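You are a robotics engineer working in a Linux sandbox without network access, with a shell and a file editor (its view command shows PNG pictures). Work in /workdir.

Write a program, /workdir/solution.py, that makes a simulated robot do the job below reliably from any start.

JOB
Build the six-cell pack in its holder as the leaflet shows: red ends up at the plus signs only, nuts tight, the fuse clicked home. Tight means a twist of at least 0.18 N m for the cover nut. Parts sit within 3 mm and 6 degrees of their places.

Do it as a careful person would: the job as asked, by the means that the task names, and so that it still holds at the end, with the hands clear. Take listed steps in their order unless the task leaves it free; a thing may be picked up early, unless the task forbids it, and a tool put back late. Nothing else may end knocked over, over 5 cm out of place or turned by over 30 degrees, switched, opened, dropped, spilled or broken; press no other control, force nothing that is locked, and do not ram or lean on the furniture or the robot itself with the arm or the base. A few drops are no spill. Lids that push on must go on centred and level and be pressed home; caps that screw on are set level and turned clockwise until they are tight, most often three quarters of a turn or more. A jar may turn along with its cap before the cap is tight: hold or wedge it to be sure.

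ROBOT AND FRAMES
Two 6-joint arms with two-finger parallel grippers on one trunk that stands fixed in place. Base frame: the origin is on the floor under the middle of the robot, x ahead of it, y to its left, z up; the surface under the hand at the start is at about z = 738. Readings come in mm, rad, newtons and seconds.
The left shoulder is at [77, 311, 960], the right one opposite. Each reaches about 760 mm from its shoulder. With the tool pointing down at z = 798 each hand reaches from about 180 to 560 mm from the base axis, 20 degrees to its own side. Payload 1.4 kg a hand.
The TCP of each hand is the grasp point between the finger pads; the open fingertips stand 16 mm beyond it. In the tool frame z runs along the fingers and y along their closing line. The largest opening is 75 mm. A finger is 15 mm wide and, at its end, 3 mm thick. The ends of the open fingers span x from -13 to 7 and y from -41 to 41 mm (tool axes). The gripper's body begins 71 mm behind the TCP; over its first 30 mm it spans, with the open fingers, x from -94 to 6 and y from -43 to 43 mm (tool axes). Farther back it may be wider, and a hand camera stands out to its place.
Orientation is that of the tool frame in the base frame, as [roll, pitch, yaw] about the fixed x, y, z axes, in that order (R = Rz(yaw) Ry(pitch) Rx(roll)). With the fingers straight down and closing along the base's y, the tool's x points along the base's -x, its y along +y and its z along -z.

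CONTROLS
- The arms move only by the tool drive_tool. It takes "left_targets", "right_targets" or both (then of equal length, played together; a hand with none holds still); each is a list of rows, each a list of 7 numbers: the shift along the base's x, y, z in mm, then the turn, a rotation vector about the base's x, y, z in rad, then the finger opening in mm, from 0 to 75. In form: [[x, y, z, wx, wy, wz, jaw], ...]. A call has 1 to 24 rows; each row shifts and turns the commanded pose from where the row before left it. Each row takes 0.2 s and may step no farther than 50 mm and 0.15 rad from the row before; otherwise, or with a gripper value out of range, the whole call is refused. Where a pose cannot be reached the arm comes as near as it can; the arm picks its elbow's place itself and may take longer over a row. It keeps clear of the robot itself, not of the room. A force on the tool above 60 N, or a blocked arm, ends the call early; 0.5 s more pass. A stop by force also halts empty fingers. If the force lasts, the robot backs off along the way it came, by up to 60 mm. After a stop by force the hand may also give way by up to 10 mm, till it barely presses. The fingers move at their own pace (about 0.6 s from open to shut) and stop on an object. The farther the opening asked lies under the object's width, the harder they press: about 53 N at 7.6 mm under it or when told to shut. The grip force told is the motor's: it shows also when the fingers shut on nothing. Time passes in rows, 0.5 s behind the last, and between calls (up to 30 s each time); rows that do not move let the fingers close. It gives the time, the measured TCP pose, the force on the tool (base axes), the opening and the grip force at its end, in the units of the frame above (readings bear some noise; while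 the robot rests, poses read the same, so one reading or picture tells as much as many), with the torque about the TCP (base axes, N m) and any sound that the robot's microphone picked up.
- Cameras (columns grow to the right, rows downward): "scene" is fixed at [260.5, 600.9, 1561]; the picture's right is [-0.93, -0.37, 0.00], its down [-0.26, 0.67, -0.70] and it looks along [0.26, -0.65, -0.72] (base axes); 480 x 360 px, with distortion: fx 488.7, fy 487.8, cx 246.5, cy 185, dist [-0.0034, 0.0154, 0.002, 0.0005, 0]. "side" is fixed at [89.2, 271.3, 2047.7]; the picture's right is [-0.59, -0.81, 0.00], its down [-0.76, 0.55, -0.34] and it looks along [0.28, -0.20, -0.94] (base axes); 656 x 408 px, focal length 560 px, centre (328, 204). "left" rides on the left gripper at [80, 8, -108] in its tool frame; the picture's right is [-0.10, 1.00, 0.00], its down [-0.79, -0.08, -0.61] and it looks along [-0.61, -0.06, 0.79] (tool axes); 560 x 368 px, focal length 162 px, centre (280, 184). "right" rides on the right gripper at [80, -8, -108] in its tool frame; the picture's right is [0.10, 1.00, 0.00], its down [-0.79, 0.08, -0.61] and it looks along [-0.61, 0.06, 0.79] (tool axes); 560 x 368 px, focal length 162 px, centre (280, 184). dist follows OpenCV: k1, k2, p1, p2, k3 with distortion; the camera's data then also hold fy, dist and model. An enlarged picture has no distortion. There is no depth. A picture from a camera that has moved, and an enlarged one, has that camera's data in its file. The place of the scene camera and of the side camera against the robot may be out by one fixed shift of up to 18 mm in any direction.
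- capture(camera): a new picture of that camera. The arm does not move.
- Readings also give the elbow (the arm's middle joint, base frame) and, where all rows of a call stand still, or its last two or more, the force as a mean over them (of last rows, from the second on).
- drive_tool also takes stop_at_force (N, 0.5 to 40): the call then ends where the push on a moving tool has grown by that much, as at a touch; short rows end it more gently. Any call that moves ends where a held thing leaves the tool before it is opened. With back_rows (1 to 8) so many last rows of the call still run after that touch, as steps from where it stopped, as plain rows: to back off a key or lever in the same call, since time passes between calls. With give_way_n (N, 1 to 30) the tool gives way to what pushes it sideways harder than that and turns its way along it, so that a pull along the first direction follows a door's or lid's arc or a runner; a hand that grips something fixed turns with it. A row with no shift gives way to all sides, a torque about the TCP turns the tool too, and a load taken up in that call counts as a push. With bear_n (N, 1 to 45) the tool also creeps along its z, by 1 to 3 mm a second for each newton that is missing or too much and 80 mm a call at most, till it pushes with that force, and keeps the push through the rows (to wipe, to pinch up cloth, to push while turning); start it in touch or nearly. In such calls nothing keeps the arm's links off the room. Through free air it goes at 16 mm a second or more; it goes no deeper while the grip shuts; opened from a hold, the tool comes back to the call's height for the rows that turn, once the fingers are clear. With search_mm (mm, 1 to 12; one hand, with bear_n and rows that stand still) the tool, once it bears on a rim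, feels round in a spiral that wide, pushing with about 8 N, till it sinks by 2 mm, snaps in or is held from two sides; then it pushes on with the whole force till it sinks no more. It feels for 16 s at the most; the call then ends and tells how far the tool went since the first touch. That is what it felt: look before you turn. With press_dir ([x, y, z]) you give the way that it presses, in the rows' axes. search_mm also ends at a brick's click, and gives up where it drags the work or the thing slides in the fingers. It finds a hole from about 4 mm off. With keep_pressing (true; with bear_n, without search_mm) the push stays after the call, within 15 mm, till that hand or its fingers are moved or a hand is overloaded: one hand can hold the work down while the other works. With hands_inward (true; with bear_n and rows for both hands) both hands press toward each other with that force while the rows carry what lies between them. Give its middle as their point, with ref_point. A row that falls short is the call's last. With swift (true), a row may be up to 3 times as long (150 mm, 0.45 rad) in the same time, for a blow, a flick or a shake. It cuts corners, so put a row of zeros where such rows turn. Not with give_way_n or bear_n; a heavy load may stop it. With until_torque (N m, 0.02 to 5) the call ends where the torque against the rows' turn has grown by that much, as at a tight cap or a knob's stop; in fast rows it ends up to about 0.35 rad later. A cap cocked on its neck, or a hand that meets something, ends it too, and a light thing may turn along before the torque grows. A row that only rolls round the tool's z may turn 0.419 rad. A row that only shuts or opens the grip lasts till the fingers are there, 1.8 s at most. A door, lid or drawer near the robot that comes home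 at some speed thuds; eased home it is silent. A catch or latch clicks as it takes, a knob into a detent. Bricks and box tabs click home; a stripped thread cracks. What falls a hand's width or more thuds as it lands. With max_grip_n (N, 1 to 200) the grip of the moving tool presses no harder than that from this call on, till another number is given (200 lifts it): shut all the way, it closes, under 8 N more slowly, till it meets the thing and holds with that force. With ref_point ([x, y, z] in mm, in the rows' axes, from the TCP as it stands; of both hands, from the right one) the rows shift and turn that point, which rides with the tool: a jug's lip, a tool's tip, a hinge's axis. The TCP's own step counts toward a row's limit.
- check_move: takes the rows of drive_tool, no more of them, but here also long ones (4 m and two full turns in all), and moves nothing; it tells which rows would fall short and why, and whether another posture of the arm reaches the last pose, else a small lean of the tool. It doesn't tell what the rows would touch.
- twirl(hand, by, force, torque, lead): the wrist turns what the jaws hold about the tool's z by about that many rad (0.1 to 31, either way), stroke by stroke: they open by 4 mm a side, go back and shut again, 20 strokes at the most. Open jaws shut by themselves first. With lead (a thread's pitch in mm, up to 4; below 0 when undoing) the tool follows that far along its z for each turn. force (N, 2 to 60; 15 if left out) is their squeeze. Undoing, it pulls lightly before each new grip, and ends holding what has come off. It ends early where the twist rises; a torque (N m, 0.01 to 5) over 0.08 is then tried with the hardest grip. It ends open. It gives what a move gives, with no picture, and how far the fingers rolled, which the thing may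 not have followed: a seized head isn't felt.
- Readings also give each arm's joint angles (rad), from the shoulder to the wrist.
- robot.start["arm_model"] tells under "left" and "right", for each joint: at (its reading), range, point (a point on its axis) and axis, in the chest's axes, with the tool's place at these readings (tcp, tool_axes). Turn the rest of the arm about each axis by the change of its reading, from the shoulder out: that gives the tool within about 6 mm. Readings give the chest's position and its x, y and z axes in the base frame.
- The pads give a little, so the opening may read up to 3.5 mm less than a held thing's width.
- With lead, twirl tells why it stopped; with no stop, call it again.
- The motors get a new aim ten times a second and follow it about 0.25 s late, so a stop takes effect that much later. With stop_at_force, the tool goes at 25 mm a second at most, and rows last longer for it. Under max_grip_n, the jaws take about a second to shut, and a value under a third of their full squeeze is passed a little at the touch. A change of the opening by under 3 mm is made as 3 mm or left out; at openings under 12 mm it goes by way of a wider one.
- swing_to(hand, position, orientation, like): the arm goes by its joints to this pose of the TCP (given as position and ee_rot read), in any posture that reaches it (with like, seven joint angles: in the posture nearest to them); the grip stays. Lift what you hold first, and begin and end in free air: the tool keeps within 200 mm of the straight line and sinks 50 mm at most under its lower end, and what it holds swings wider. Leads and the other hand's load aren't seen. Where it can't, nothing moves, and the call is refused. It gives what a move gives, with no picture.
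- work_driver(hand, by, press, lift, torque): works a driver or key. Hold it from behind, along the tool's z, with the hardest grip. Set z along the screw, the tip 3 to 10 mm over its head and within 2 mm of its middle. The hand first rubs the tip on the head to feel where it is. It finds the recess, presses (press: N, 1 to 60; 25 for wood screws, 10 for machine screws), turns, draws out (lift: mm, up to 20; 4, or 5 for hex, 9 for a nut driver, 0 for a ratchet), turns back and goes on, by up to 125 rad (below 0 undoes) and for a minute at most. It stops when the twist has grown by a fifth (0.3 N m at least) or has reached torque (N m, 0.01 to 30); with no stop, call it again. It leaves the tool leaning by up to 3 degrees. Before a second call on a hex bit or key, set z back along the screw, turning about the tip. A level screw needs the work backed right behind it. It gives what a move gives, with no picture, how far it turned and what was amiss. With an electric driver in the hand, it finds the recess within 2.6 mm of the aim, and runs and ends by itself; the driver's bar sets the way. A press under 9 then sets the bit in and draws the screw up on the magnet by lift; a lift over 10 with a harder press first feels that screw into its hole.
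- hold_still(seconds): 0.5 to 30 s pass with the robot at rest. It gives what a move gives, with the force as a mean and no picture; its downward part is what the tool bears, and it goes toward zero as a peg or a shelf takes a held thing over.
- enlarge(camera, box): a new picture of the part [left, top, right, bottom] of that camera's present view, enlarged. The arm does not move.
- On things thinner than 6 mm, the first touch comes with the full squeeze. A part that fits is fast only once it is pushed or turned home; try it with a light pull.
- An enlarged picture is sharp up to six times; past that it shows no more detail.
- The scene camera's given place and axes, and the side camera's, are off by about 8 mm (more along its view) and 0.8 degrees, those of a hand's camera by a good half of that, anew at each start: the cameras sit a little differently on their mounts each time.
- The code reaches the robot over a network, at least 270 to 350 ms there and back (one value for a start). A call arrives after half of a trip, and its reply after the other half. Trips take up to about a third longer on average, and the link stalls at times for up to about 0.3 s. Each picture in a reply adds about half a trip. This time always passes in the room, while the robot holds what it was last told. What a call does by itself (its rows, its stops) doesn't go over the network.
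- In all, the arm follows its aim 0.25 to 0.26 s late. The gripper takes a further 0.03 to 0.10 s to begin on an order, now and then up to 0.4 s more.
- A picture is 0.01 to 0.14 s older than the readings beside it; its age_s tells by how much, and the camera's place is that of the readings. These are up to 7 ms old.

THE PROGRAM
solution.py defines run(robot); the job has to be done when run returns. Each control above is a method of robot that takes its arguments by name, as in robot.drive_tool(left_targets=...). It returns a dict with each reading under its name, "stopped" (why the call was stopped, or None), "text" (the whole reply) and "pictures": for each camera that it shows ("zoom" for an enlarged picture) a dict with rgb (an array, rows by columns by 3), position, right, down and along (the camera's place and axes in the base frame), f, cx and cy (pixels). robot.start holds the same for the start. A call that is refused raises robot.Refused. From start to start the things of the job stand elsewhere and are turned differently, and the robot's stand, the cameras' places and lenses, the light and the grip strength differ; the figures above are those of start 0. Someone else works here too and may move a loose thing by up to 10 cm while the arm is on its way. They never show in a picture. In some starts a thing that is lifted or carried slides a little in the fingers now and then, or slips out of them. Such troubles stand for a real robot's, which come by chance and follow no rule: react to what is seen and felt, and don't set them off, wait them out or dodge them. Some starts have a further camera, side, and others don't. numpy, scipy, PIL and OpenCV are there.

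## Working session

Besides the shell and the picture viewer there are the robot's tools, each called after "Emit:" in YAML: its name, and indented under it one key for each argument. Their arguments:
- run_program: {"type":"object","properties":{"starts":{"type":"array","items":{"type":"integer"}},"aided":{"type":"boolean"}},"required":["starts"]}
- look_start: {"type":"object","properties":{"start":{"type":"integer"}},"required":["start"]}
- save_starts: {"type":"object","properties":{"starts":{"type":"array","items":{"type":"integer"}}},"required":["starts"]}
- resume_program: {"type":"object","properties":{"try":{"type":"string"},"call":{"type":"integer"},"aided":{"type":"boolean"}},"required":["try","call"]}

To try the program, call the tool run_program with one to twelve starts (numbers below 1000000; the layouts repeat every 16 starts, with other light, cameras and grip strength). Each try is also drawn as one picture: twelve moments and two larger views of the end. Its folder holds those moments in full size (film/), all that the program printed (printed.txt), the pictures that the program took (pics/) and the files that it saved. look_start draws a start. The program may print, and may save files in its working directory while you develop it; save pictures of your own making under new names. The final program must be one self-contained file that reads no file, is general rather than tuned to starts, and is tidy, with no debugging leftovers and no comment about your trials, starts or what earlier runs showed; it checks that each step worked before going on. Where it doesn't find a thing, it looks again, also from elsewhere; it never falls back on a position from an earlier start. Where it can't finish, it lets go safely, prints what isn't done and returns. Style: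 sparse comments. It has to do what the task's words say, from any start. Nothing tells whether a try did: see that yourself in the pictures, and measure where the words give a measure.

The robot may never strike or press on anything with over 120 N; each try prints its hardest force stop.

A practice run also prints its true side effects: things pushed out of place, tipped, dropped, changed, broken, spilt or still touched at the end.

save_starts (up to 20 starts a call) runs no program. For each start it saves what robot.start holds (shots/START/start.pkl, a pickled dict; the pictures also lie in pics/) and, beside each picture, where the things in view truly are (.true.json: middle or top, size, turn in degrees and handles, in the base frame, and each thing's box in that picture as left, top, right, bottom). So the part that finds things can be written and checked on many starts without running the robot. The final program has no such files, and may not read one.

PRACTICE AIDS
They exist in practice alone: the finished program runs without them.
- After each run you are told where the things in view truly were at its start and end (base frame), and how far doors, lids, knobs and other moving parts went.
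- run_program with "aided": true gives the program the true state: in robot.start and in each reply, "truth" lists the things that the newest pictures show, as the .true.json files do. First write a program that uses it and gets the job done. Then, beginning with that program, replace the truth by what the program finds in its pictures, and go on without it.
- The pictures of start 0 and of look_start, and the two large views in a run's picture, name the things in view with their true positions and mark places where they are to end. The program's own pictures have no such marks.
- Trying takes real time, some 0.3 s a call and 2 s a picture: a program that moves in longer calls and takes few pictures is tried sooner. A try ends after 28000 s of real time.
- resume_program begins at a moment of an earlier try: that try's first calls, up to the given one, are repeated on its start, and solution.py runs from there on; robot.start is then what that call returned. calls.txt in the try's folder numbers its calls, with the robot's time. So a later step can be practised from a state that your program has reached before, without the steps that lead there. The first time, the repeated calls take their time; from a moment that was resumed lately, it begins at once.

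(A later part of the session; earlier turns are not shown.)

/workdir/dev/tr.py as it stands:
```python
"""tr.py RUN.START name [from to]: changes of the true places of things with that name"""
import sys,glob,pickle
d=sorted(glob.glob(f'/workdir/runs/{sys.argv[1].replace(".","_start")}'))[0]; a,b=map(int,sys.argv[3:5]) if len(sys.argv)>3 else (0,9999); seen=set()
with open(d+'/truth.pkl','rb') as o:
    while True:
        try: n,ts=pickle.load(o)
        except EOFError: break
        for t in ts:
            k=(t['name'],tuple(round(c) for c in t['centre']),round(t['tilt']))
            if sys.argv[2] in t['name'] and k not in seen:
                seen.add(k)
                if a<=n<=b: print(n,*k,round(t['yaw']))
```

```bash
cd /workdir && cat src/g_bench.py; cat exp/e20.py
```

```text
# ------------------------------------------------------ looking and handling

PARK = {hand: tool((250, 400 * s, 950), rad(10 * s), 0) for hand, s in SIDE.items()}
LOOKOUTS = [{hand: tool((x, y * s, z), rad(yaw * s), rad(tilt)) for hand, s in SIDE.items()}
            for x, y, z, yaw, tilt in ((300, 230, 1060, -10, 20), (400, 380, 1020, -35, 30), (420, 140, 1020, 0, 30))]
SPARE = 11.0

# swivel: how far askew the fingers come down, to turn the thing as they shut. then: the other hand's plan to take it over.
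Plan = collections.namedtuple("Plan", "ease arm width grasp goal swivel start then", defaults=(0, None, None))


def around(points, margin):
    return np.vstack([points + margin * d for d in (*np.eye(3), *-np.eye(3))])


class Bench(Scene):
    """The moves that are the same for every part."""

    def __init__(self, robot):
        super().__init__()
        self.robot, self.arms = robot, [Arm(robot, hand) for hand in SIDE]
        self.tried = []

    def other(self, arm):
        return self.arms[arm is self.arms[0]]

    def cross(self, arm, T):
        """Up, across and down again."""
        load = np.vstack([HAND, *([apply(arm.hold, arm.held.kind.hull.points)] if arm.held else [])])

        def raised(P):
            lifts = np.linspace(max(0, self.table + 150 - apply(P, load)[:, 2].min()), 0, 8)
            return next((L for h in lifts if leeway(arm.hand, L := shifted(P, EZ * h)) > 0.03), P)

        A, B = raised(arm.goal), raised(T)
        path = glide(arm.goal, A, 25) + [raised(P) for P in sweep(arm.hand, A, B, 36)] + glide(B, T, 25)
        arm.play(path, [NO_LOAD] * len(path))

    def park(self, arm):
        if norm(arm.goal - PARK[arm.hand]) > 40:
            self.cross(arm, PARK[arm.hand])

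    def travel(self, arm, T):
        if not self.other(arm).held:
            self.park(self.other(arm))
        self.cross(arm, T)

    def overlook(self, lookout):
        for arm in sorted(self.arms, key=lambda a: a.goal[1, 3] * SIDE[a.hand]):
            self.cross(arm, lookout[arm.hand])
            arm.grip(75)
        return [arm.panorama() for arm in self.arms]

    def survey(self, views=None):
        """Finds all loose things, from further lookouts while any is lacking."""
        views = views or self.overlook(LOOKOUTS[0])
        self.loose = [thing for thing in self.loose if self.proof(views, thing) > 0.6]
        self.take_stock(views)
        for lookout in LOOKOUTS[1:]:
            if any(map(self.lacking, STOCK)):
                self.take_stock(self.overlook(lookout))

    def get_bearings(self):
        """Finds the holder, learns the arms' errors on it, and finds the parts."""
        self.built, self.loose, calibration = [], [], Calibration(self.arms)
        for lookout in LOOKOUTS:
            views = self.overlook(lookout)
            for view in views:
                if pack := next(self.search([view], PACK, 0.6), None):
                    calibration.add(view, refine([view], PACK.shape, pack.T, spread(10, 3), self.scenery(view, pack.middle)))
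            if calibration.holder is not None:
                break
        else:
            raise Setback("the holder is nowhere to be seen")
        for arm in self.arms:
            self.calibrate(arm, calibration)
        self.built = [Thing(PACK_HOLDER, calibration.holder), Thing(CELL_CASE, calibration.holder)]
        self.table = calibration.holder[2, 3] - PLATE
        self.survey([view.arm.view(view.picture) for view in views])

    def calibrate(self, arm, calibration):
        arm.grip(30)
        view = arm.look(apply(arm.T, [(0, -25, 25), (0, 25, 25), (10, 0, -25), (-30, 0, -10)]))
        fit = locate(view, fingers(arm.width), [view.tool], spread(5, 0.6, view.tool, view.T), 14)
        if not fit.good:
            raise Setback(f"the {arm.hand} camera does not show the fingers")
        calibration.add(view, fit, on_hand=True)
        arm.jaw, side, sightings = 75.0, SIDE[arm.hand], 0
        for back, up, yaw, tilt in (150, 170, 0, 20), (30, 150, 35, 40), (20, 140, 80, 35), (130, 150, -50, 5), (30, 150, -35, 40):
            middle = calibration.holder[:3, 3]
            ahead = unit((middle - (60, 300 * side, 0)) * (1, 1, 0))
            poses = (tool(middle - (back + more) * ahead + up * EZ, heading(ahead) + rad(yaw * side) * (1 - more / 300), rad(tilt))
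                     for more in range(0, 200, 20))
            if (T := next((P for P in poses if leeway(arm.hand, P) > 0.15), None)) is not None:
                self.travel(arm, T)
                view, fit = arm.look(apply(calibration.holder, corners_of(PACK.shape)), 12), Fit(calibration.holder)
                for slack in 25, 8:
                    cov = spread(8, 3, fit.T, view.tool) + spread(5, 1)
                    fit = locate(view, PACK.shape, [fit.T], cov, slack, self.scenery(view, middle))
                if fit.score > 0.65:
                    calibration.add(view, fit)
                    sightings += 1
        if sightings < 2:
            raise Setback(f"the {arm.hand} camera does not show the holder")

    def ease(self, thing, arm, width, T):
        """A grasp counts for less each time that one like it has been tried."""
        tries = sum(a is arm and norm((P - T) * (60, 60, 60, 1)) < 25 for a, P in self.tried)
        return comfort(arm.hand, T, width + 7, self.rest(thing), self.table) * 0.7**tries

    def endings(self, thing, goals, swivels=(0,)):
        """Every grasp with which an arm can hold the thing at one of the goals. Square ones at its middle count most."""
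        plans = []
        for arm, (width, G), swivel in itertools.product(self.arms, grasps(thing), swivels):
            if (wide := breadth(width, swivel)) < 67:
                ease, T = max(((self.ease(thing, arm, wide, swivelled(T @ G, swivel)), T) for T in goals), key=FIRST)
                merit = np.exp(-4 * abs(swivel) - abs(apply(G, PINCH)[0]) / 120)
                plans.append(Plan(ease * merit, arm, width, G, T, swivel))
        return [p for p in plans if p.ease > 0]

    def deliveries(self, thing, goals):
        """The same and, as the board is long enough for two hands, the grasps that hold it out for the other to take."""
        endings, relays = self.endings(thing, goals), []
        for T in (flat((400, 0, self.table + 130), s * np.pi / 2) for s in BOTH if thing.kind is CONTACT_BOARD):
            def margin(plan):
                return (apply(T @ plan.grasp, HAND)[:, 1] * SIDE[plan.arm.hand]).min()

            takers = [(margin(plan), plan) for plan in sorted(endings, key=FIRST, reverse=True)]
            for first in self.endings(thing, [T]):
                need = 15 - margin(first)
                if then := next((plan for room, plan in takers if plan.arm is not first.arm and room > need), None):
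                    relays.append(first._replace(ease=0.6 * min(first.ease, then.ease), then=then))
        return endings + relays

    def join(self, thing, endings):
        """The best of these grasps for the thing where it lies, or None."""
        best = None
        for plan in sorted(endings, key=FIRST, reverse=True):
            if best and plan.ease + 0.2 * (plan.ease + 1.5) < best.ease:
                break
            for T in thing.alike:
                here = self.ease(thing, plan.arm, plan.width, T @ plan.grasp)
                ease = min(here, plan.ease) + 0.2 * (here + plan.ease)
                if here > 0 and (best is None or ease > best.ease):
                    best = plan._replace(ease=ease, start=T)
        return best

    def free_places(self, kind, face, step):
        for x, y, yaw in itertools.product(range(290, 500, 50), range(-300, 301, 60), range(0, 360, step)):
            T = flat((x, y, self.table), rad(yaw)) @ face
            if all(kind.hull.gap(T, t.kind.hull, t.T, 31) > 30 for t in self.rest()):
                yield T

    def stopover(self, thing, goals):
        """A plan that sets the thing down where it can be taken up again for one of the goals, or None."""
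        kind, best = thing.kind, None
        takings = self.endings(thing, thing.alike, (0,) if len(thing.alike) > 1 else rad((0, -12, 12, -24, 24)))
        for face in (kind.faces[0], shifted(thing.T, -np.r_[thing.T[:2, 3], self.table]))[:2 - int(thing.upright)]:
            trial = Thing(kind, face)
            endings = self.deliveries(trial, goals)
            onward = [self.join(Thing(kind, T), endings) for T in self.free_places(kind, face, 30 * len(trial.alike))]
            for second in sorted(filter(None, onward), key=FIRST, reverse=True)[:120]:
                if best and second.ease < best.ease + 0.02:
                    break
                trial.T = second.start
                first = self.join(trial, takings)
                if first and (best is None or first.ease > best.ease):
                    best = first._replace(ease=min(first.ease, second.ease), start=first.goal, goal=first.start)
            if best and best.ease > 0.7:
                break
        return best

    def sight(self, arm, thing, slack):
        """Looks closely at a loose thing."""
        kind, view = thing.kind, arm.look(around(thing.corners, slack))
        cov = on_table(thing.T, slack, 2.5, 4 if kind is PLUG_FUSE else 0.5, 0.1 if len(thing.alike) > 1 else 0.5 * slack)
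        fit = locate(view, kind.shape, [thing.T], cov, slack, self.scenery(view, thing.middle, thing))
        if not fit.good:
            self.loose.remove(thing)
            self.loose += itertools.islice(self.search([view], kind, 0.55), 1)
            raise Setback(f"the {kind.name} is not as it was seen")
        thing.T = fit.T
        if self.tell_apart([view], thing):
            raise Setback(f"the {kind.name} is the other way round")

    def sight_held(self, arm, slack=9):
        """Brings the held thing's pose in the fingers up to date."""
        thing = arm.held
        arm.check_grip()
        view = arm.look(around(apply(arm.T @ arm.hold, corners_of(thing.kind.shape)), slack))
        pinch, T = view.tool @ pose(PINCH), view.tool @ arm.hold
        others = self.scenery(view, pinch[:3, 3], thing)
        guesses = [turned(T, axis * rad(a), pinch[:3, 3]) for axis in (pinch[:3, 1], EZ)[:2 - thing.kind.round] for a in range(-24, 25, 8)]
        fit = locate(view, thing.kind.shape, [T], spread(2, 2, T, pinch), 4, others, 2)
        slid = locate(view, thing.kind.shape, guesses, spread((slack, 1, slack), (3, 5, 3), T, pinch), slack, others, 4)
        if slid.score > fit.score + 0.08 and slid.count > fit.count:
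            fit = slid
        if not fit.good:
            raise Setback(f"the {thing.kind.name} is not in the fingers as it was taken")
        arm.hold = inv(view.tool) @ fit.T

    def pick(self, thing, plan):
        arm, wide = plan.arm, breadth(plan.width, plan.swivel)
        G = inv(plan.start) @ swivelled(plan.start @ plan.grasp, plan.swivel)
        room, _ = clearance(plan.start @ G, wide + 7, self.rest(thing), self.table)
        thing.T, arm.jaw = plan.start, min(75.0, wide + min(SPARE, room + 4))
        over = EZ * (thing.corners[:, 2].max() + 12 - apply(thing.T @ G, TIP_CORNERS)[:, 2].min())
        self.travel(arm, shifted(thing.T @ G, over + 30 * EZ))
        self.sight(arm, thing, 16)
        self.tried.append((arm, thing.T @ G))
        arm.move(shifted(thing.T @ G, over), 10)
        arm.trim()
        self.sight(arm, thing, 4)
        arm.move(thing.T @ G, 8)
        arm.trim(1.2)
        arm.held, arm.hold = thing, inv(swivelled(arm.T, -plan.swivel)) @ thing.T
        arm.grip(0)
        if not plan.width - 5 < arm.width < wide + 2:
            arm.let_go(SPARE)
            raise Setback(f"the fingers missed the {thing.kind.name}")
        if self.other(arm).held:
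            self.other(arm).let_go(SPARE)
            self.park(self.other(arm))
        arm.shift(40 * EZ, 10)
        self.sight_held(arm)

    def set_down(self, arm, T):
        self.travel(arm, shifted(T @ inv(arm.hold), 50 * EZ))
        with contextlib.suppress(Setback):
            self.sight_held(arm)
        P = T @ inv(arm.hold)
        arm.move(shifted(P, EZ * max(8, self.table + 12 - apply(P, WRIST.points)[:, 2].min())), 8)
        arm.trim()
        arm.shift(-10 * EZ, 4)
        arm.check_grip()
        arm.held.T = T
        arm.let_go(SPARE)

    def fetch(self, kind, goals):
        """Picks up a part so that it can go to one of the goals, after setting it down elsewhere if need be."""
        for again in True, True, False:
            things = [t for t in self.loose if t.kind is kind]
            if not things:
                raise Setback(f"no {kind.name} is to be seen")
            ways = [(plan.ease, t, plan) for t in things if (plan := self.join(t, self.deliveries(t, goals)))]
            ease, thing, plan = max(ways, key=FIRST, default=(0, things[0], None))
            detour = again and ease < 1 and self.stopover(thing, goals)
            if detour and detour.ease > 1.5 * ease:
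                self.pick(thing, detour)
                self.set_down(detour.arm, detour.goal)
            elif plan:
                self.pick(thing, plan)
                if plan.then:
                    self.travel(plan.arm, plan.goal @ inv(plan.arm.hold))
                    self.pick(thing, plan.then._replace(start=plan.arm.T @ plan.arm.hold))
                return plan.then or plan
            else:
                break
        raise Setback(f"no hand can take the {kind.name} as it lies")

    def withdraw(self):
        """Puts down what the hands hold and parks them."""
        for arm in sorted(self.arms, key=lambda a: a.jaw, reverse=True):
            if arm.held and arm.width > 5:
                thing, grasp = arm.held, inv(arm.hold)
                self.set_down(arm, max(self.free_places(thing.kind, 30), key=lambda T: self.ease(thing, arm, arm.width, T @ grasp)))
            elif arm.jaw == 0:
                arm.let_go(SPARE)
            self.park(arm)
LEAFLET=[LEAFLET[7],LEAFLET[10]]; MOST=420
```

```bash
cd /workdir && cat dev/spy.py && cat dev/fz.py && python dev/fz.py 031.4 031.1 | head -120
```

```text
import pickle as _pk, time as _tm, sys as _sys, os as _os, traceback as _tb, builtins as _bi
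np.set_printoptions(precision=2, suppress=True, linewidth=220)
_log=None; _n=[0,0]
def say(*a):
    print(*[round(float(x),2) if isinstance(x,(float,np.floating)) else x for x in a],file=_log,flush=True)
def print(*a,**k):
    if 'file' not in k: _bi.print('>>',*a,file=_log,flush=True)
    _bi.print(*a,**k)
def _who(depth=2,n=2):
    f=_sys._getframe(depth); out=[]
    while f and len(out)<n:
        if f.f_code.co_name not in('play','move','shift','zoom','look','<lambda>','_play','_locate','_zoom','_grip','<listcomp>','<genexpr>'): out.append(f.f_code.co_name)
        f=f.f_back
    return '<'.join(out)
def show(T): return f"{np.round(T[:3,3],1)} {np.round(np.degrees(Rotation.from_matrix(T[:3,:3]).as_euler('xyz')),1)}"
def showtool(T): return f"{np.round(T[:3,3],1)} y{np.degrees(heading(np.cross(T[:3,1],EZ))):.0f} t{np.degrees(np.arctan2(-T[2,0],-T[2,2])):.0f}"
class _Robot:
    def __init__(s,r): s._r=r; s.start=r.start; s.Refused=r.Refused
    def __getattr__(s,name):
        f=getattr(s._r,name)
        def call(**k):
            _n[1]+=1; r=f(**k)
            if _n[1]>globals().get('MOST',1400): raise RuntimeError('dev abort')
            if name not in('enlarge','capture') and _notes(r): say('   NOTE',_n[1],*_notes(r))
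            if r.get('truth'):
                with open('truth.pkl','ab') as o: _pk.dump((_n[1],r['truth']),o)
            if name=='drive_tool':
                with open('rows.pkl','ab') as o: _pk.dump((_n[1],k,{a:b for a,b in r.items() if a not in('pictures','truth')}),o)
            return r
        return call
def _notes(r): return [l for l in r['text'].split('\n') if l and not l.startswith(('time:','left_','right_','chest','stops so far','left joints allow','right joints allow'))]
def _state(self): return f"F{np.round(self.read('contact_force')).astype(int)} M{np.round(self.read('torque'),2)} w{self.width}/{self.read('grip_force'):.0f}"
_play0=Arm.play
def _play(self,path,loads=None,**o):
    try: _play0(self,path,loads,**o)
    finally:
        if abs(self.load).max()>0: o=dict(o,load=round(float(self.load[2]),1))
        say(f"#{_n[1]} {self.hand[0]} {_who()} n{len(path)} {showtool(path[-1])} miss{np.round(self.T[:3,3]-path[-1][:3,3],1)}",_state(self),o or '')
Arm.play=_play
_grip0=Arm.grip
def _grip(self,jaw,*a,**k):
    n=_n[1]; _grip0(self,jaw,*a,**k)
    if n<_n[1]: say(f"#{_n[1]} {self.hand[0]} {_who()} grip {jaw:.0f}",_state(self))
Arm.grip=_grip
def _wrap(cls,name,after=None,before=None):
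    f=getattr(cls,name)
    def _locate(*a,**k):
        if before: before(*a,**k)
        t=_tm.process_time(); r=f(*a,**k); t=_tm.process_time()-t
        if after: after(r,t,*a)
        return r
    setattr(cls,name,_locate)
def _plan(p): return p and f"{p.arm.hand} ease {p.ease:.2f} w{p.width}{' RELAY'*bool(p.then)} sw{np.degrees(p.swivel):.0f} x{apply(p.grasp,PINCH)[0]:.0f} from {showtool(p.start@p.grasp)} to {showtool(p.goal@p.grasp)}"
_wrap(Gauge,'read',lambda r,t,g,*a: say('   GAUGE',show(inv(pose(g.seat[:3,3]*(1,1,0)))@g.pose@inv(pose(R=g.seat[:3,:3]))),'hold',show(g.arm.hold)))
_wrap(Job,'rise',lambda r,t,j,arm,thing,*a: say('   RISE',thing.kind.name,r))
_wrap(Bench,'pick',before=lambda j,thing,plan: say('PICK',thing.kind.name,_plan(plan)))
_wrap(Bench,'stopover',lambda r,t,*a: say('STOPOVER',_plan(r),f'{t:.1f}s'))
_wrap(Bench,'survey',lambda r,t,j,*a: say('SURVEY',f'{t:.1f}s table {j.table:.1f}',*[f'\n      {x.kind.name} {show(x.T)}' for x in j.built[:2]+j.loose]))
_KINDS={k.name:k for k in list(globals().values()) if isinstance(k,Kind)}
def _keep(j,n,*a):
    say(f'STEP {n-2} call {_n[1]} t={j.arms[0].reply["time"]:.0f}/{j.arms[1].reply["time"]:.0f} cpu {_tm.process_time():.0f}')
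    _pk.dump(dict(call=_n[1],table=j.table,built=[(t.kind.name,t.T) for t in j.built],loose=[(t.kind.name,t.T) for t in j.loose],
        arms=[{k:v for k,v in a.__dict__.items() if k not in('robot','reply','held')} for a in j.arms]),open(f'state{n-2}.pkl','wb'))
_wrap(Job,'step',before=_keep)
def restore(robot,path):
    d=_pk.load(open(path,'rb')); robot.start=dict(robot.start,pictures={a['hand']:a['lens'] for a in d['arms']})
    j=Job(robot); j.table=d['table']; j.built,j.loose=([Thing(_KINDS[k],T) for k,T in d[key]] for key in('built','loose'))
    for a,x in zip(j.arms,d['arms']): a.__dict__.update(x)
    _n[1]=d['call']; return j
_zoom0=Arm.view
def _zoom(self,frame):
    v=_zoom0(self,frame); v.n=_n[1]
    if _sys._getframe(2).f_code.co_name=='panorama': return v
    _os.makedirs('v',exist_ok=True)
    cv2.imwrite(f'v/{v.n:04d}.png',v.rgb[:,:,::-1])
    _pk.dump(dict(f=v.f[0],cx=v.centre[0]+.5,cy=v.centre[1]+.5,T=v.T,tool=v.tool,q=v.q,hand=self.hand,width=self.width,grey=self.grey,who=_who()),open(f'v/{v.n:04d}.pkl','wb'))
    return v
Arm.view=_zoom
def _name(shape):
    return next((k for k,x in globals().items() if x is shape),f'shape{len(shape)}')
_locate0=locate
def _locate(view,shape,guesses,cov,slack,others=(),keep=3):
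    t=_tm.process_time(); f=_locate0(view,shape,guesses,cov,slack,others,keep); t=_tm.process_time()-t
    n=getattr(view,'n',0)
    if _who(n=1) in('trials','proof'): return f
    say(f"  @{n} {_who(n=2)} {_name(shape)} s{f.score:.2f} n{f.count} {show(f.T)} moved{np.round(f.T[:3,3]-guesses[0][:3,3],1)} {t:.1f}s")
    if n:
        with open(f'v/{n:04d}.fits','ab') as o: _pk.dump(dict(shape=_name(shape),T=f.T,guesses=guesses,cov=cov,slack=slack,others=[(_name(s),T,g) for s,T,g in others],score=f.score),o)
    return f
locate=_locate
_run0=run
def run(robot):
    global _log
    _log=open('log.txt','w'); _pk.dump({a:b for a,b in robot.start.items() if a!='pictures'},open('start.pkl','wb')); t=_tm.time()
    try: _run0(_Robot(robot))
    except Exception:
        _tb.print_exc(file=_log); _bi.print(_tb.format_exc()[-600:])
    say('calls',_n[1],'real',_tm.time()-t,'cpu',_tm.process_time())
"""fz.py RUN.START... : plug/press ramps, compact"""
import sys,glob,re
for r in sys.argv[1:]:
    d=glob.glob(f'/workdir/runs/{r.replace(".","_start")}')[0]; out=f'== {r}'; last=''; g=''
    for l in open(d+'/log.txt'):
        if 'GAUGE' in l: g=re.sub(r' +',' ',l.split('hold')[0][8:])
        if m:=re.match(r'#(\d+) (.) bear<(\w+) .* (y\S+ t\S+) miss\[(.*?)\] F\[(.*?)\]',l):
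            if last!='b': out+=f'\n{m[1]} {m[2]} {m[3]} {m[4]} {g*(m[3]=="plug")}:'
            x=[float(v) for v in m[5].split()]; out+=f' {x[2]:.0f}@{m[6].split()[2]}'; last='b'
            if 'load' not in l: out+=f' xy {x[0]:.0f},{x[1]:.0f}'; last=''
        elif 'heard' in l: out+=' SNAP'
        elif m:=re.search(r'@(\d+) rise\S* FUSE s(\S+) n\d+ \[.*?\] \[(.*?)\] moved\[(.*?)\]',l): out+=f'\n   @{m[1]} s{m[2]} lean {" ".join(m[3].split()[:2])} at {" ".join(m[4].split())}'
    print(out)
== 031.4
151 l plug y9 t82  [ 0.7 0.2 106.5] [-0.2 0.3 -0.6] : 10@5 8@6 5@10 1@12 -1@16 -3@20 6@4 xy -1,1
   @162 s0.66 lean 4. 0.2 at 0.2 -0.8 5.5
   @166 s0.69 lean 3.5 1.1 at 0.3 0.1 3.8
172 l press y8 t15 : 0@2 -1@5 -2@7 -2@12 -4@10 -4@14 -6@18 -7@19 -9@22 -10@25 1@2 xy 2,2
   @186 s0.75 lean 1.8 0.5 at 0.3 0.2 4.
   @189 s0.79 lean -0.8 0.9 at 0.4 0. 4.6
196 l press y8 t15 : -1@1 -2@5 -2@7 -4@10 -5@10 -6@14 -6@16 -7@20 -9@23 -11@25 -0@-2 xy -2,2
   @210 s0.86 lean -0.7 8.3 at 0.1 0.8 4.4
   @214 s0.71 lean 1.1 -7.9 at 0.5 0.4 5.4
   @233 s0.80 lean 0.9 -8.8 at 0.5 -0.1 4.7
   @236 s0.82 lean 0.8 -8.8 at 0.4 -0.1 4.2
243 l press y8 t15 : -2@4 -3@6 -4@7 -5@10 -6@13 -7@14 -8@18 -9@19 -11@23 -12@25 -1@2 xy -2,1
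   @257 s0.81 lean 2.7 -9.3 at -0. 0.2 3.5
   @260 s0.82 lean 2.8 -9.3 at 0.1 0. 3.9
267 l press y8 t15 : -3@0 -3@5 -4@7 -5@10 -6@12 -7@14 -8@18 -8@21 -11@23 -12@26 -2@0 xy -2,2
   @281 s0.79 lean 1.9 -12.6 at 0.1 0.4 3.5
   @285 s0.63 lean 2.4 -11.5 at 0.1 0.9 5.5
   @304 s0.68 lean 2.3 -11.9 at 0.3 0.1 5.1
   @307 s0.74 lean 2.2 -11.8 at 0.3 -0. 4.7
314 l press y8 t15 : -3@4 -4@6 -6@7 -6@12 -7@14 -9@15 -9@20 -10@20 -12@23 -13@28 -2@0 xy -3,1
   @328 s0.71 lean 1.7 -12.7 at 0.3 0.1 4.8
   @331 s0.64 lean 1.7 -13.4 at 0.1 0.2 4.5
338 l press y8 t15 : -3@3 -4@6 -6@7 -6@9 -7@14 -8@16 -9@20 -10@22 -12@24 -13@28 -3@0 xy -4,1
   @352 s0.66 lean 1.6 -13.4 at 0.3 -0.3 4.3
   @356 s0.55 lean 2.3 -12.6 at -0. 0.9 6.2
   @375 s0.59 lean 2. -13.1 at 0.2 0.4 5.7
   @378 s0.61 lean 2. -13.5 at 0.3 -0.1 5.3
385 l press y8 t15 : -4@3 -4@7 -5@9 -6@12 -8@12 -8@16 -10@18 -10@20 -12@24 -14@25 -3@2 xy -4,0
   @399 s0.65 lean 3.5 -11.7 at 0.4 -0.2 4.5
   @402 s0.73 lean 3.6 -12. at 0.2 -0.1 4.4
409 l press y8 t15 : -3@1 -4@7 -5@6 -6@12 -7@13 -8@16 -8@19 -9@20 -12@24 -13@26 -3@0 xy -1,1
== 031.1
140 l plug y8 t56  [ -2.5 1.5 106.2] [-0.8 -1. 0.1] : 7@3 6@6 4@7 2@11 1@13 -1@15 7@1 xy 4,0
154 l plug y8 t56  [ 0. 1. 106.6] [-0.5 0.2 1.5] : 6@3 4@5 2@7 0@10 -1@12 -2@13 6@-1 xy 2,-0
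   @165 s0.40 lean 2.4 -1. at 0.2 -1.2 7.9
   @171 s0.52 lean 1. -1.6 at 0.3 0.7 10.7
   @190 s0.59 lean -0.6 -1.8 at 0.1 0.1 10.6
   @193 s0.54 lean -0.6 -1.8 at 0.2 -0. 10.9
200 l press y-9 t29 : -6@1 -8@2 -9@8 -12@8 -13@12 -14@16 -15@17 -18@21 -3@-1 xy -2,0
   @212 s0.76 lean -3.8 -13. at 0.1 0.3 4.
   @215 s0.76 lean -3.5 -13.2 at 0.1 -0. 4.3
220 l press y-9 t29 : -2@1 -3@5 -4@6 -5@10 -6@13 -8@14 SNAP -13@17 -3@-3 xy -2,-3
   @231 s0.76 lean -2.4 -0.6 at -0. -0.4 -0.8
```

View /workdir/out/b.png

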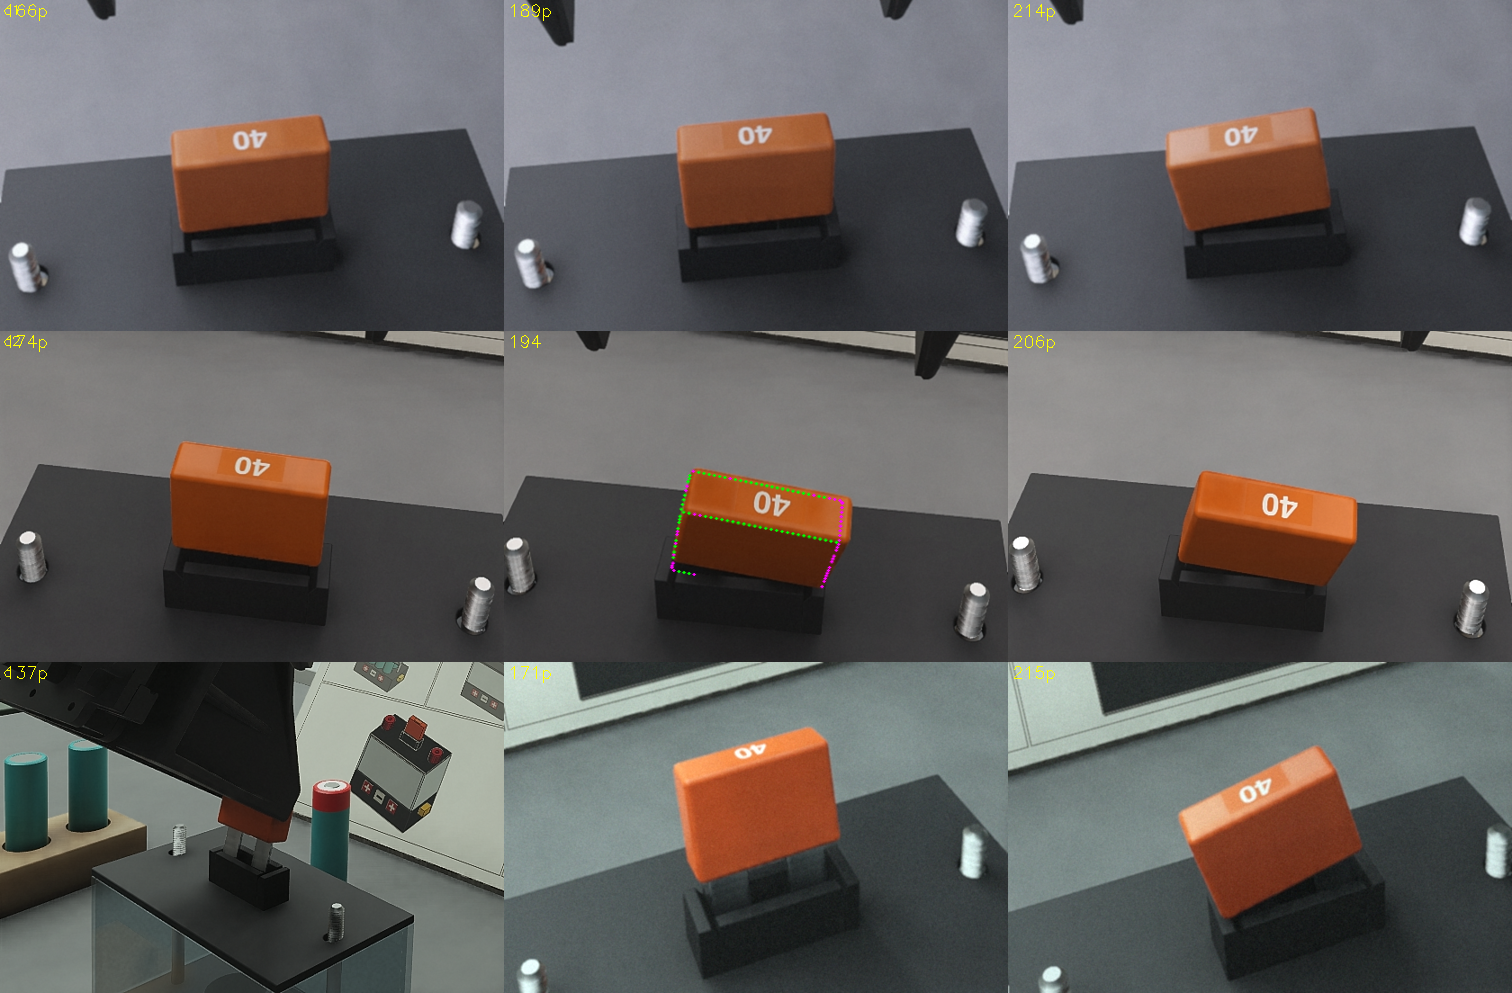

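```bash
cd /workdir && cat src/b_vision.py | sed -n 1,330p
```

```text
# ------------------------------------------------- shapes and model fitting

PAINT = {
    "table": (125, 125, 128), "wood": (205, 160, 122), "block": (170, 138, 88), "white": (228, 228, 228),
    "case": (74, 74, 77), "hole": (22, 22, 22), "red": (200, 52, 50), "yellow": (235, 205, 85),
    "teal": (45, 125, 140), "green": (45, 125, 75), "orange": (245, 140, 50), "brass": (150, 120, 40),
    "lid": (68, 70, 75), "glass": (125, 140, 148), "finger": (38, 38, 38), "metal": (np.nan,) * 3,
}


def tone(rgb):
    return np.log(np.asarray(rgb, np.float32) + 14.0)


class Solid:
    """A convex piece: its bounding planes, and points along the edges that are worth looking for."""

    def __init__(self, corners, paint, lines=(), step=1.5):
        self.corners = np.array(corners, float)
        planes = ConvexHull(self.corners).equations
        planes = planes[np.unique(planes.round(5), axis=0, return_index=True)[1]]
        self.normals, self.offsets = planes[:, :3], -planes[:, 3]
        self.middle = self.corners.mean(0)
        self.radius = norm(self.corners - self.middle, axis=1).max()
        self.paint = np.array(PAINT[paint], float)
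        self.points, self.tangents, self.barrel = np.zeros((0, 3)), np.zeros((0, 3)), None
        for a, b in lines:
            a, b = np.array(a, float), np.array(b, float)
            n = max(2, int(round(norm(b - a) / step)))
            self.add(a + np.outer((np.arange(n) + 0.5) / n, b - a), np.tile(unit(b - a), (n, 1)))

    def add(self, points, tangents):
        self.points, self.tangents = np.vstack([self.points, points]), np.vstack([self.tangents, tangents])

    def edges(self, eye):
        if self.barrel is None:
            return self.points, self.tangents
        x, y, r, heights = self.barrel
        to_eye = eye[:2] - (x, y)
        spread = np.arccos(min(1.0, r / max(norm(to_eye), 1e-6)))
        sides = [np.c_[np.tile((x + r * np.cos(a), y + r * np.sin(a)), (len(heights), 1)), heights]
                 for a in (heading(to_eye) - spread, heading(to_eye) + spread)]
        return np.vstack([self.points, *sides]), np.vstack([self.tangents, np.tile(EZ, (2 * len(heights), 1))])


def box(middle, size, paint, step=1.5, quiet=False):
    signs = np.array(list(itertools.product((-1, 1), repeat=3)))
    corners = np.array(middle) + signs * np.array(size) / 2
    thin = int(np.argmin(size))
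    lines = [(corners[i], corners[j]) for i, j in itertools.combinations(range(8), 2)
             if (signs[i] != signs[j]).sum() == 1
             and (size[thin] > 0.3 or signs[i, thin] == signs[j, thin] == np.sign(middle[thin]))]
    return Solid(corners, paint, () if quiet else lines, step)


def drum(x, y, r, z0, z1, paint, step=1.5, rims=(0, 1), sides=True):
    a = np.arange(24) * np.pi / 12
    solid = Solid([(x + r * np.cos(t), y + r * np.sin(t), z) for t in a for z in (z0, z1)], paint)
    a = np.linspace(0, 2 * np.pi, max(12, int(round(2 * np.pi * r / step))), endpoint=False)
    for z in np.array((z0, z1))[list(rims)]:
        solid.add(np.c_[x + r * np.cos(a), y + r * np.sin(a), 0 * a + z], np.c_[-np.sin(a), np.cos(a), 0 * a])
    if sides:
        n = max(2, int(round((z1 - z0) / step)))
        solid.barrel = (x, y, r, z0 + (z1 - z0) * (np.arange(n) + 0.5) / n)
    return solid


def spot(x, y, r, z, paint, step=1.2):
    return drum(x, y, r, z - 0.05, z + 0.05, paint, step, rims=(1,), sides=False)


def corners_of(shape):
    return np.vstack([s.corners for s in shape])


def cast(shape, T, eye, rays, grow=0.0):
    """Distance to the first hit along each unit ray, and the colour expected there."""
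    eye, rays = apply(inv(T), eye), rays @ T[:3, :3]
    depth, colour = np.full(len(rays), np.inf), np.tile(np.array(PAINT["table"], float), (len(rays), 1))
    middles, radii = np.array([s.middle for s in shape]) - eye, np.array([s.radius for s in shape]) + 2 * abs(grow)
    passing = (middles @ rays.T) ** 2 > ((middles**2).sum(1) - radii**2)[:, None]
    for i in np.flatnonzero(passing.any(1)):
        s, near = shape[i], np.flatnonzero(passing[i])
        slope = rays[near] @ s.normals.T
        t = (s.offsets + grow - s.normals @ eye) / np.where(abs(slope) < 1e-9, 1e-9, slope)
        enter = np.where(slope < 0, t, -np.inf)
        first = enter.max(1)
        hit = (first < np.where(slope >= 0, t, np.inf).min(1)) & (first > 0) & (first < depth[near])
        upward = s.normals[enter[hit].argmax(1)] @ T[2, :3]
        depth[near[hit]] = first[hit]
        colour[near[hit]] = np.outer(0.58 + 0.42 * np.clip(upward, -0.3, 1), s.paint)
    return depth, colour


def camera_pose(picture):
    U, _, V = np.linalg.svd(np.c_[picture["right"], picture["down"], picture["along"]])
    return pose(picture["position"], U @ V)


class View:
    """One picture, with the true pose of its camera."""

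    def __init__(self, picture, T, arm=None, q=None):
        self.picture, self.rgb, self.T = picture, picture["rgb"], T
        self.arm, self.q, self.tool = arm, q, arm and T @ inv(arm.eye)
        self.f = np.full(2, float(picture["f"]))
        self.centre = np.array([picture["cx"], picture["cy"]]) - 0.5
        self.size = np.array(self.rgb.shape[1::-1])

    def smooth(self):
        return cv2.GaussianBlur(self.rgb.astype(np.float32), (0, 0), 0.7)

    def shades(self):
        """Each pixel's colour against that of the grey table."""
        return tone(self.smooth) - self.arm.grey

    def project(self, X):
        c = apply(inv(self.T), X)
        return self.centre + self.f * c[..., :2] / np.maximum(c[..., 2:], 1.0)

    def rays(self, uv):
        xy = (np.asarray(uv, float) - self.centre) / self.f
        return unit(np.concatenate([xy, np.ones_like(xy[..., :1])], -1)) @ self.T[:3, :3].T

    def on_level(self, uv, z):
        d = self.rays(uv)
        return self.T[:3, 3] + d * (z - self.T[2, 3]) / np.minimum(d[..., 2:], -1e-3)

    def inside(self, uv, border=3):
        return ((uv >= border) & (uv < self.size - 1 - border)).all(-1)

    def sample(self, image, uv):
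        uv = uv.astype(np.float32)
        return cv2.remap(image, uv[..., 0], uv[..., 1], cv2.INTER_LINEAR, borderMode=cv2.BORDER_REPLICATE)


def shape_edges(shape, eye):
    return map(np.vstack, zip(*(s.edges(eye) for s in shape)))


class Outline:
    """The edges of a shape that a view should show, each with the change of colour across it.

    Faint edges may or may not show, as the light falls.
    """

    def __init__(self, view, shape, T, others=(), border=3):
        eye = view.T[:3, 3]
        points, tangents = shape_edges(shape, apply(inv(T), eye))
        X = apply(T, points)
        uv, reach = view.project(X), norm(X - eye, axis=1)
        along = view.project(X + 0.1 * tangents @ T[:3, :3].T) - uv
        keep = np.flatnonzero(view.inside(uv, border) & (norm(along, axis=1) > 0.025 * view.f[0] / reach))
        for body, at, grow in [(shape, T, -0.12), *others]:
            keep = keep[cast(body, at, eye, unit(X[keep] - eye), grow)[0] > reach[keep] - 0.3]
        cells = (uv[keep] * np.median(reach) / (0.8 * view.f)).round() @ (1, 1e4)
        keep = keep[np.sort(np.unique(cells, return_index=True)[1])]
        normal = unit(along[keep]) @ [[0, 1], [-1, 0]]
        rays = view.rays(np.vstack([uv[keep] + 1.3 * normal, uv[keep] - 1.3 * normal]))
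        depth, colour = cast(shape, T, eye, rays)
        for body, at, _ in others:
            d, c = cast(body, at, eye, rays)
            behind = (d < depth) & (d > np.tile(reach[keep], 2))
            depth[behind], colour[behind] = d[behind], c[behind]
        change = np.subtract(*np.split(tone(colour), 2))
        self.faint = norm(change, axis=1) < 0.25
        self.change = np.nan_to_num(unit(change)) * ~self.faint[:, None]
        self.index, self.points, self.uv, self.normal = keep, points[keep], uv[keep], normal

    def match(self, change, some=slice(None)):
        """How well each measured change of colour (edges by anything by 3) suits its edge, 0 to 1."""
        size = norm(change, axis=-1)
        agree = np.einsum("n...c,nc->n...", change, self.change[some]) / (size + 1e-6)
        agree[~self.change[some].any(1)] = 0.75
        return size / (size + 0.12) * np.clip(0.25 + 0.85 * agree, 0, 1)

    def candidates(self, view, span):
        """Offsets along the normals at which the picture has an edge, and their worth."""
        steps = np.arange(-span - 2, span + 2.1, 0.5)
        line = self.uv[:, None] + steps[:, None] * self.normal[:, None]
        side = (self.normal @ [[0, 1], [-1, 0]])[:, None]
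        profile = sum(view.sample(view.smooth, line + k * side) for k in (-1.2, 0, 1.2)) / 3
        slope = norm(profile[:, 2:] - profile[:, :-2], axis=-1)
        before, here, after = slope[:, 1:-3], slope[:, 2:-2], slope[:, 3:-1]
        shades = tone(profile)
        worth = self.match(shades[:, 6:] - shades[:, :-6]) * ((here >= before) & (here > after))
        bend = np.minimum(before - 2 * here + after, -1e-6)
        return steps[3:-3] + 0.25 * np.clip((before - after) / bend, -1, 1), np.where(worth > 0.25, worth, 0)


def pixel_slopes(view, T, points):
    """How each point's pixel moves when the body is shifted and turned in its own axes."""
    M = inv(view.T) @ T
    c = apply(M, points)
    J = np.zeros((len(c), 2, 3))
    J[:, 0, 0], J[:, 1, 1] = view.f[0] / c[:, 2], view.f[1] / c[:, 2]
    J[:, :, 2] = -view.f * c[:, :2] / c[:, 2:] ** 2
    J = J @ M[:3, :3]
    return np.concatenate([J, np.cross(points[:, None], J)], axis=2)


def carried(cov, T, frame):
    """Covariance of a body's pose (own axes) that rides on a frame whose pose has covariance cov."""
    M = inv(T) @ frame
    A = np.kron(np.eye(2), M[:3, :3])
    A[:3, 3:] = np.cross(M[:3, 3], M[:3, :3].T).T
    return A @ cov @ A.T


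def spread(shift, turn, T=np.eye(4), frame=np.eye(4)):
    """The same for a frame that is unsure by shift (mm) and turn (deg)."""
    return carried(np.diag(np.r_[np.ones(3) * shift, np.ones(3) * rad(turn)] ** 2), T, frame)


def blend(estimates):
    """The likeliest pose, given several (pose, covariance) estimates of it."""
    origin = estimates[0][0]
    weights = [inv(cov) for _, cov in estimates]
    pulls = [W @ untwist(inv(origin) @ T) for W, (T, _) in zip(weights, estimates)]
    return origin @ twist(np.linalg.solve(sum(weights), sum(pulls)))


class Fit:
    """score: the share of the expected edges that were found. info: what they tell about the pose."""

    def __init__(self, T, count=0, expected=0, info=np.zeros((6, 6))):
        self.T, self.count, self.expected, self.info = T, count, expected, info
        self.score = count / max(1, expected)
        self.good = self.score > max(0.5, 0.8 - count / 80) and count > 10

    def cov(self, prior=1e4 * np.eye(6)):
        return inv(self.info + inv(prior))


def refine(views, shape, T, cov, others=(), spans=(8, 4, 2.5), prior=None):
    """Pulls a pose onto the edges in the views."""
    prior, stiffness = T if prior is None else prior, inv(cov)
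    for span in spans:
        seen = []
        for view in views:
            outline = Outline(view, shape, T, others)
            if len(outline.uv):
                J = np.einsum("nk,nkj->nj", outline.normal, pixel_slopes(view, T, outline.points))
                seen.append((J, outline.faint[:, None], *outline.candidates(view, span)))
        if not seen:
            return Fit(T)
        J, faint, offsets, worth = map(np.vstack, zip(*seen))
        worth = worth * np.where(faint, 0.7 * (span < 6), 1)
        rows, step, drift = np.arange(len(J)), np.zeros(6), untwist(inv(prior) @ T)
        for width in np.geomspace(0.6 * span, max(0.6, 0.15 * span), 8):
            miss = offsets - (J @ step)[:, None]
            weight = worth / (1 + (miss / width) ** 2) ** 2
            best = weight.argmax(1)
            miss, weight = miss[rows, best], weight[rows, best] / max(3.0, width**2)
            info = J.T @ (J * weight[:, None])
            step += np.linalg.solve(info + stiffness, J.T @ (weight * miss) - stiffness @ (drift + step))
        T = T @ twist(step)
    found = ((abs(miss) < 1.0) & (worth[rows, best] > 0.3))[~faint[:, 0]]
    return Fit(T, int(found.sum()), len(found), info)


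def nudged(view, T, point, shift, cov):
    """The likeliest pose that moves the pixel of one of the body's points by shift."""
    goal = view.project(apply(T, point)) + shift
    for _ in range(3):
        J = pixel_slopes(view, T, point[None])[0]
        T = T @ twist(cov @ J.T @ np.linalg.solve(J @ cov @ J.T + np.eye(2), goal - view.project(apply(T, point))))
    return T


def edge_maps(rgb, scale):
    """For each pixel: the change of colour along x and along y, and the direction of its edge (doubled)."""
    shades = cv2.GaussianBlur(tone(rgb), (0, 0), 0.75 * scale)
    gx, gy = (cv2.Sobel(shades, cv2.CV_32F, *d) * np.float32(0.3 * scale) for d in ((1, 0), (0, 1)))
    xx, xy, yy = (np.einsum("ijc,ijc->ij", a, b)[..., None] for a, b in ((gx, gx), (gx, gy), (gy, gy)))
    size = np.sqrt(xx + yy + 1e-9)
    return np.dstack([gx, gy, (xx - yy) / size, 2 * xy / size]) / (size + 0.12)


def slide(view, shape, guesses, reach, others, keep):
    """Slides each guess across the picture by up to reach (px); gives the best as (guess, point on it, shift)."""
    cell = int(reach / 16) + 1
    reach = cell * (int(reach / cell) + 1)
    outlines = [(T, o) for T in guesses if (~(o := Outline(view, shape, T, others)).faint).sum() >= 12]
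    if not outlines:
        return []
    uv = np.vstack([o.uv for _, o in outlines]).round().astype(int)
    low, size = uv.min(0), np.ptp(uv, axis=0) + 2 * reach + 1
    maps = edge_maps(cv2.getRectSubPix(view.rgb, size, low - reach + (size - 1) / 2), max(1.5, cell))
    shifts, results = np.dstack(np.meshgrid(*[np.arange(-reach, reach + 1, cell)] * 2)).reshape(-1, 2), []
    for T, outline in outlines:
        some = np.flatnonzero(~outline.faint)
        some = some[np.unique(np.linspace(0, len(some) - 1, 200).astype(int))]
        (nx, ny), change = outline.normal[some].T[..., None], outline.change[some]
        weights = np.float32(np.hstack([nx * change, ny * change, nx**2 - ny**2, 2 * nx * ny])) / len(some) ** 0.8
        score = sum(maps[y:y + 2 * reach + 1:cell, x:x + 2 * reach + 1:cell] @ w
                    for (x, y), w in zip(outline.uv[some].round().astype(int) - low, weights)).ravel()
        for _ in range(min(keep, 3)):
            k = score.argmax()
            results.append((score[k], T, outline.points.mean(0), shifts[k]))
            score[norm(shifts - shifts[k], axis=1) < 2 + 2 * cell] = -1
    return [result[1:] for result in sorted(results, key=FIRST, reverse=True)[:keep]]


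def locate(view, shape, guesses, cov, slack, others=(), keep=3):
    """The best fit among the guesses, which may be off by slack (mm)."""
    reach = slack * view.f[0] / max(40.0, apply(inv(view.T), guesses[0][:3, 3])[2])
    fits = [refine([view], shape, nudged(view, *result, cov), cov, others, (max(6.0, reach / 6), 5, 2.5), result[0])
            for result in slide(view, shape, guesses, reach, others, keep)]
    return max(fits, key=lambda f: f.score * np.sqrt(f.count), default=Fit(guesses[0]))


def agreement(view, shape, T, others):
    """The share of a shape's image that has the hue it should have."""
    uv, eye = view.project(apply(T, corners_of(shape))), view.T[:3, 3]
    uv = np.dstack(np.meshgrid(*np.linspace(uv.min(0), uv.max(0), 30).T)).reshape(-1, 2)
    depth, colour = cast(shape, T, eye, view.rays(uv))
    shown = np.isfinite(depth + colour[:, 0]) & view.inside(uv)
    for body, at, grow in others:
        shown &= cast(body, at, eye, view.rays(uv), grow)[0] > depth
    wanted, seen = (c[shown] - c[shown].mean(1, keepdims=True) for c in (tone(colour), view.sample(view.shades, uv[None])[0]))
    alike = (norm(unit(seen) - unit(wanted), axis=1) < 0.7) & (norm(seen, axis=1) > 0.2 * norm(wanted, axis=1))
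    return np.where(norm(wanted, axis=1) > 0.2, alike, norm(seen, axis=1) < 0.3).sum() / max(1, shown.sum())
```

```bash
cd /workdir && for s in 10 13 14; do echo == $s; grep -nE "PICK fuse|sight\S* FUSE|>>|pick.* grip 0" runs/031_start$s/log.txt | cut -c1-200 | head -14; python dev/tr.py 031.$s fuse | head -5; done
```

```text
== 10
67:#52 r pick<fetch grip 0 F[3 1 1] M[-0.13  0.13 -0.1 ] w33.3/53
92:#75 l pick<fetch grip 0 F[1 0 2] M[-0.03  0.14 -0.05] w10.1/53
202:PICK fuse left ease 1.07 w31.7 sw0 x5 from [441.9  81.7 767.2] y-33 t20 to [286.7 -51.3 768.3] y-30 t5
205:  @120 sight<pick FUSE s0.51 n86 [450.4  71.8 753.5] [ 77.1  16.7 143.6] moved[ 0.8 -1.2  0.3] 0.1s
208:  @123 sight<pick FUSE s0.75 n69 [450.7  71.  753. ] [ 79.6  15.1 143.6] moved[ 0.3 -0.8 -0.5] 0.1s
213:#128 l pick<fetch grip 0 F[-4  1  6] M[-0.12 -0.75  0.03] w20.0/53
216:>> fuse: the fingers missed the fuse
245:PICK fuse right ease 0.87 w31.7 sw0 x5 from [441.2  81.1 766.4] y-34 t20 to [ 380.8 -118.8  767.9] y30 t5
248:  @153 sight<pick FUSE s0.58 n91 [447.3  72.9 754.7] [ 82.3  13.5 143.4] moved[-1.3  0.7  1.7] 0.1s
253:  @158 sight<pick FUSE s0.67 n48 [446.9  73.2 754.2] [ 82.3  12.7 144. ] moved[-0.4  0.3 -0.6] 0.1s
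258:#163 r pick<fetch grip 0 F[0 1 4] M[-0.03  0.04  0.05] w0.0/41
261:>> fuse: the fingers missed the fuse
290:PICK fuse left ease 0.80 w31.7 sw0 x5 from [442.9  83.7 767.8] y-34 t23 to [ 290.3 -110.1  767.5] y-60 t10
293:  @188 sight<pick FUSE s0.62 n139 [452.   75.5 755.1] [ 80.8  14.4 145.8] moved[1.5 1.2 0.4] 0.1s
1 plug-in fuse (445, 76, 754) 81 144
1 fuse block (440, 198, 754) 0 -92
128 plug-in fuse (444, 75, 754) 81 144
129 plug-in fuse (443, 75, 754) 81 144
163 plug-in fuse (447, 79, 755) 83 146
== 13
69:#57 l pick<fetch grip 0 F[ 6 -1  0] M[-0.09 -0.03  0.  ] w9.9/59
179:PICK fuse left ease 0.63 w31.7 sw-12 x-5 from [444.5  76.3 755.1] y43 t21 to [328.4 -59.2 755.1] y-17 t21
182:  @103 sight<pick FUSE s0.67 n152 [446.8  86.4 741.4] [ 74.2 -16.6  49.3] moved[-4.2  0.5  2.4] 0.1s
184:  @105 sight<pick FUSE s0.75 n174 [446.3  86.  741.6] [ 72.4 -19.7  50.5] moved[-0.5 -0.4  0.2] 0.1s
186:#107 l pick<fetch grip 0 F[0 0 3] M[ 0.04 -0.09  0.08] w21.9/59
189:>> fuse: the fingers missed the fuse
218:PICK fuse left ease 1.53 w31.7 sw0 x-7 from [428.5  81.1 749.6] y-129 t-27 to [384.4  -8.4 751.9] y-150 t-25
221:  @133 sight<pick FUSE s0.74 n134 [430.3  89.9 736.6] [92.6  1.4 49.7] moved[-1.  -1.2  0.1] 0.1s
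224:  @136 sight<pick FUSE s0.80 n137 [430.   90.6 737.4] [91.8  2.2 50.2] moved[-0.3  0.7  0.8] 0.1s
229:#141 l pick<fetch grip 0 F[0 1 1] M[-0.03 -0.03 -0.03] w31.3/59
231:  @143 sight_held<pick FUSE s0.79 n115 [426.6  94.9 769.4] [93.7  3.2 49.4] moved[ 1.7 -0.1  1.2] 0.0s
232:  @143 sight_held<pick FUSE s0.81 n111 [426.7  94.9 769.5] [93.6  3.8 49.5] moved[3.8 2.2 3.6] 0.1s
234:  @145 sight_held<set_down FUSE s0.79 n117 [387.1   0.8 784.9] [90.1  1.4 30.2] moved[0.  0.  0.3] 0.0s
235:  @145 sight_held<set_down FUSE s0.84 n118 [386.9   0.8 784.8] [91.3  4.7 29.9] moved[2.1 1.4 3. ] 0.1s
1 plug-in fuse (451, 86, 741) 73 50
1 fuse block (424, 200, 739) 0 -85
107 plug-in fuse (453, 89, 741) 71 48
108 plug-in fuse (451, 91, 741) 65 50
109 plug-in fuse (436, 92, 735) 90 50
== 14
68:#55 l pick<fetch grip 0 F[0 0 2] M[ 0.04  0.03 -0.02] w33.4/55
94:#79 l pick<fetch grip 0 F[0 1 2] M[-0.07 -0.03 -0.01] w32.0/54
204:PICK fuse left ease 1.21 w31.7 sw0 x6 from [377.2 198.  762.3] y-91 t29 to [ 287.8 -110.7  764.3] y-60 t15
207:  @125 sight<pick FUSE s0.73 n164 [362.6 185.6 757.9] [109.2  10.7  92.5] moved[-8.9 -0.2  5.5] 0.1s
210:  @128 sight<pick FUSE s0.75 n157 [361.9 184.8 758.4] [110.1  13.7  93.1] moved[-0.7 -0.8  0.5] 0.1s
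213:#131 l pick<fetch grip 0 F[3 0 0] M[ 0.   -0.01 -0.02] w8.1/55
216:>> fuse: the fingers missed the fuse
247:>> fuse: no fuse is to be seen
278:>> fuse: no fuse is to be seen
309:>> fuse: no fuse is to be seen
340:>> fuse: no fuse is to be seen
371:>> fuse: no fuse is to be seen
372:>> Stopping: the fuse could not be fitted.
375:>> Not done: fuse
1 plug-in fuse (387, 179, 756) 108 91
1 fuse block (479, 157, 752) 0 -86
129 plug-in fuse (401, 178, 759) 180 99
130 plug-in fuse (399, 179, 759) 180 100
131 plug-in fuse (385, 164, 760) 159 88
```

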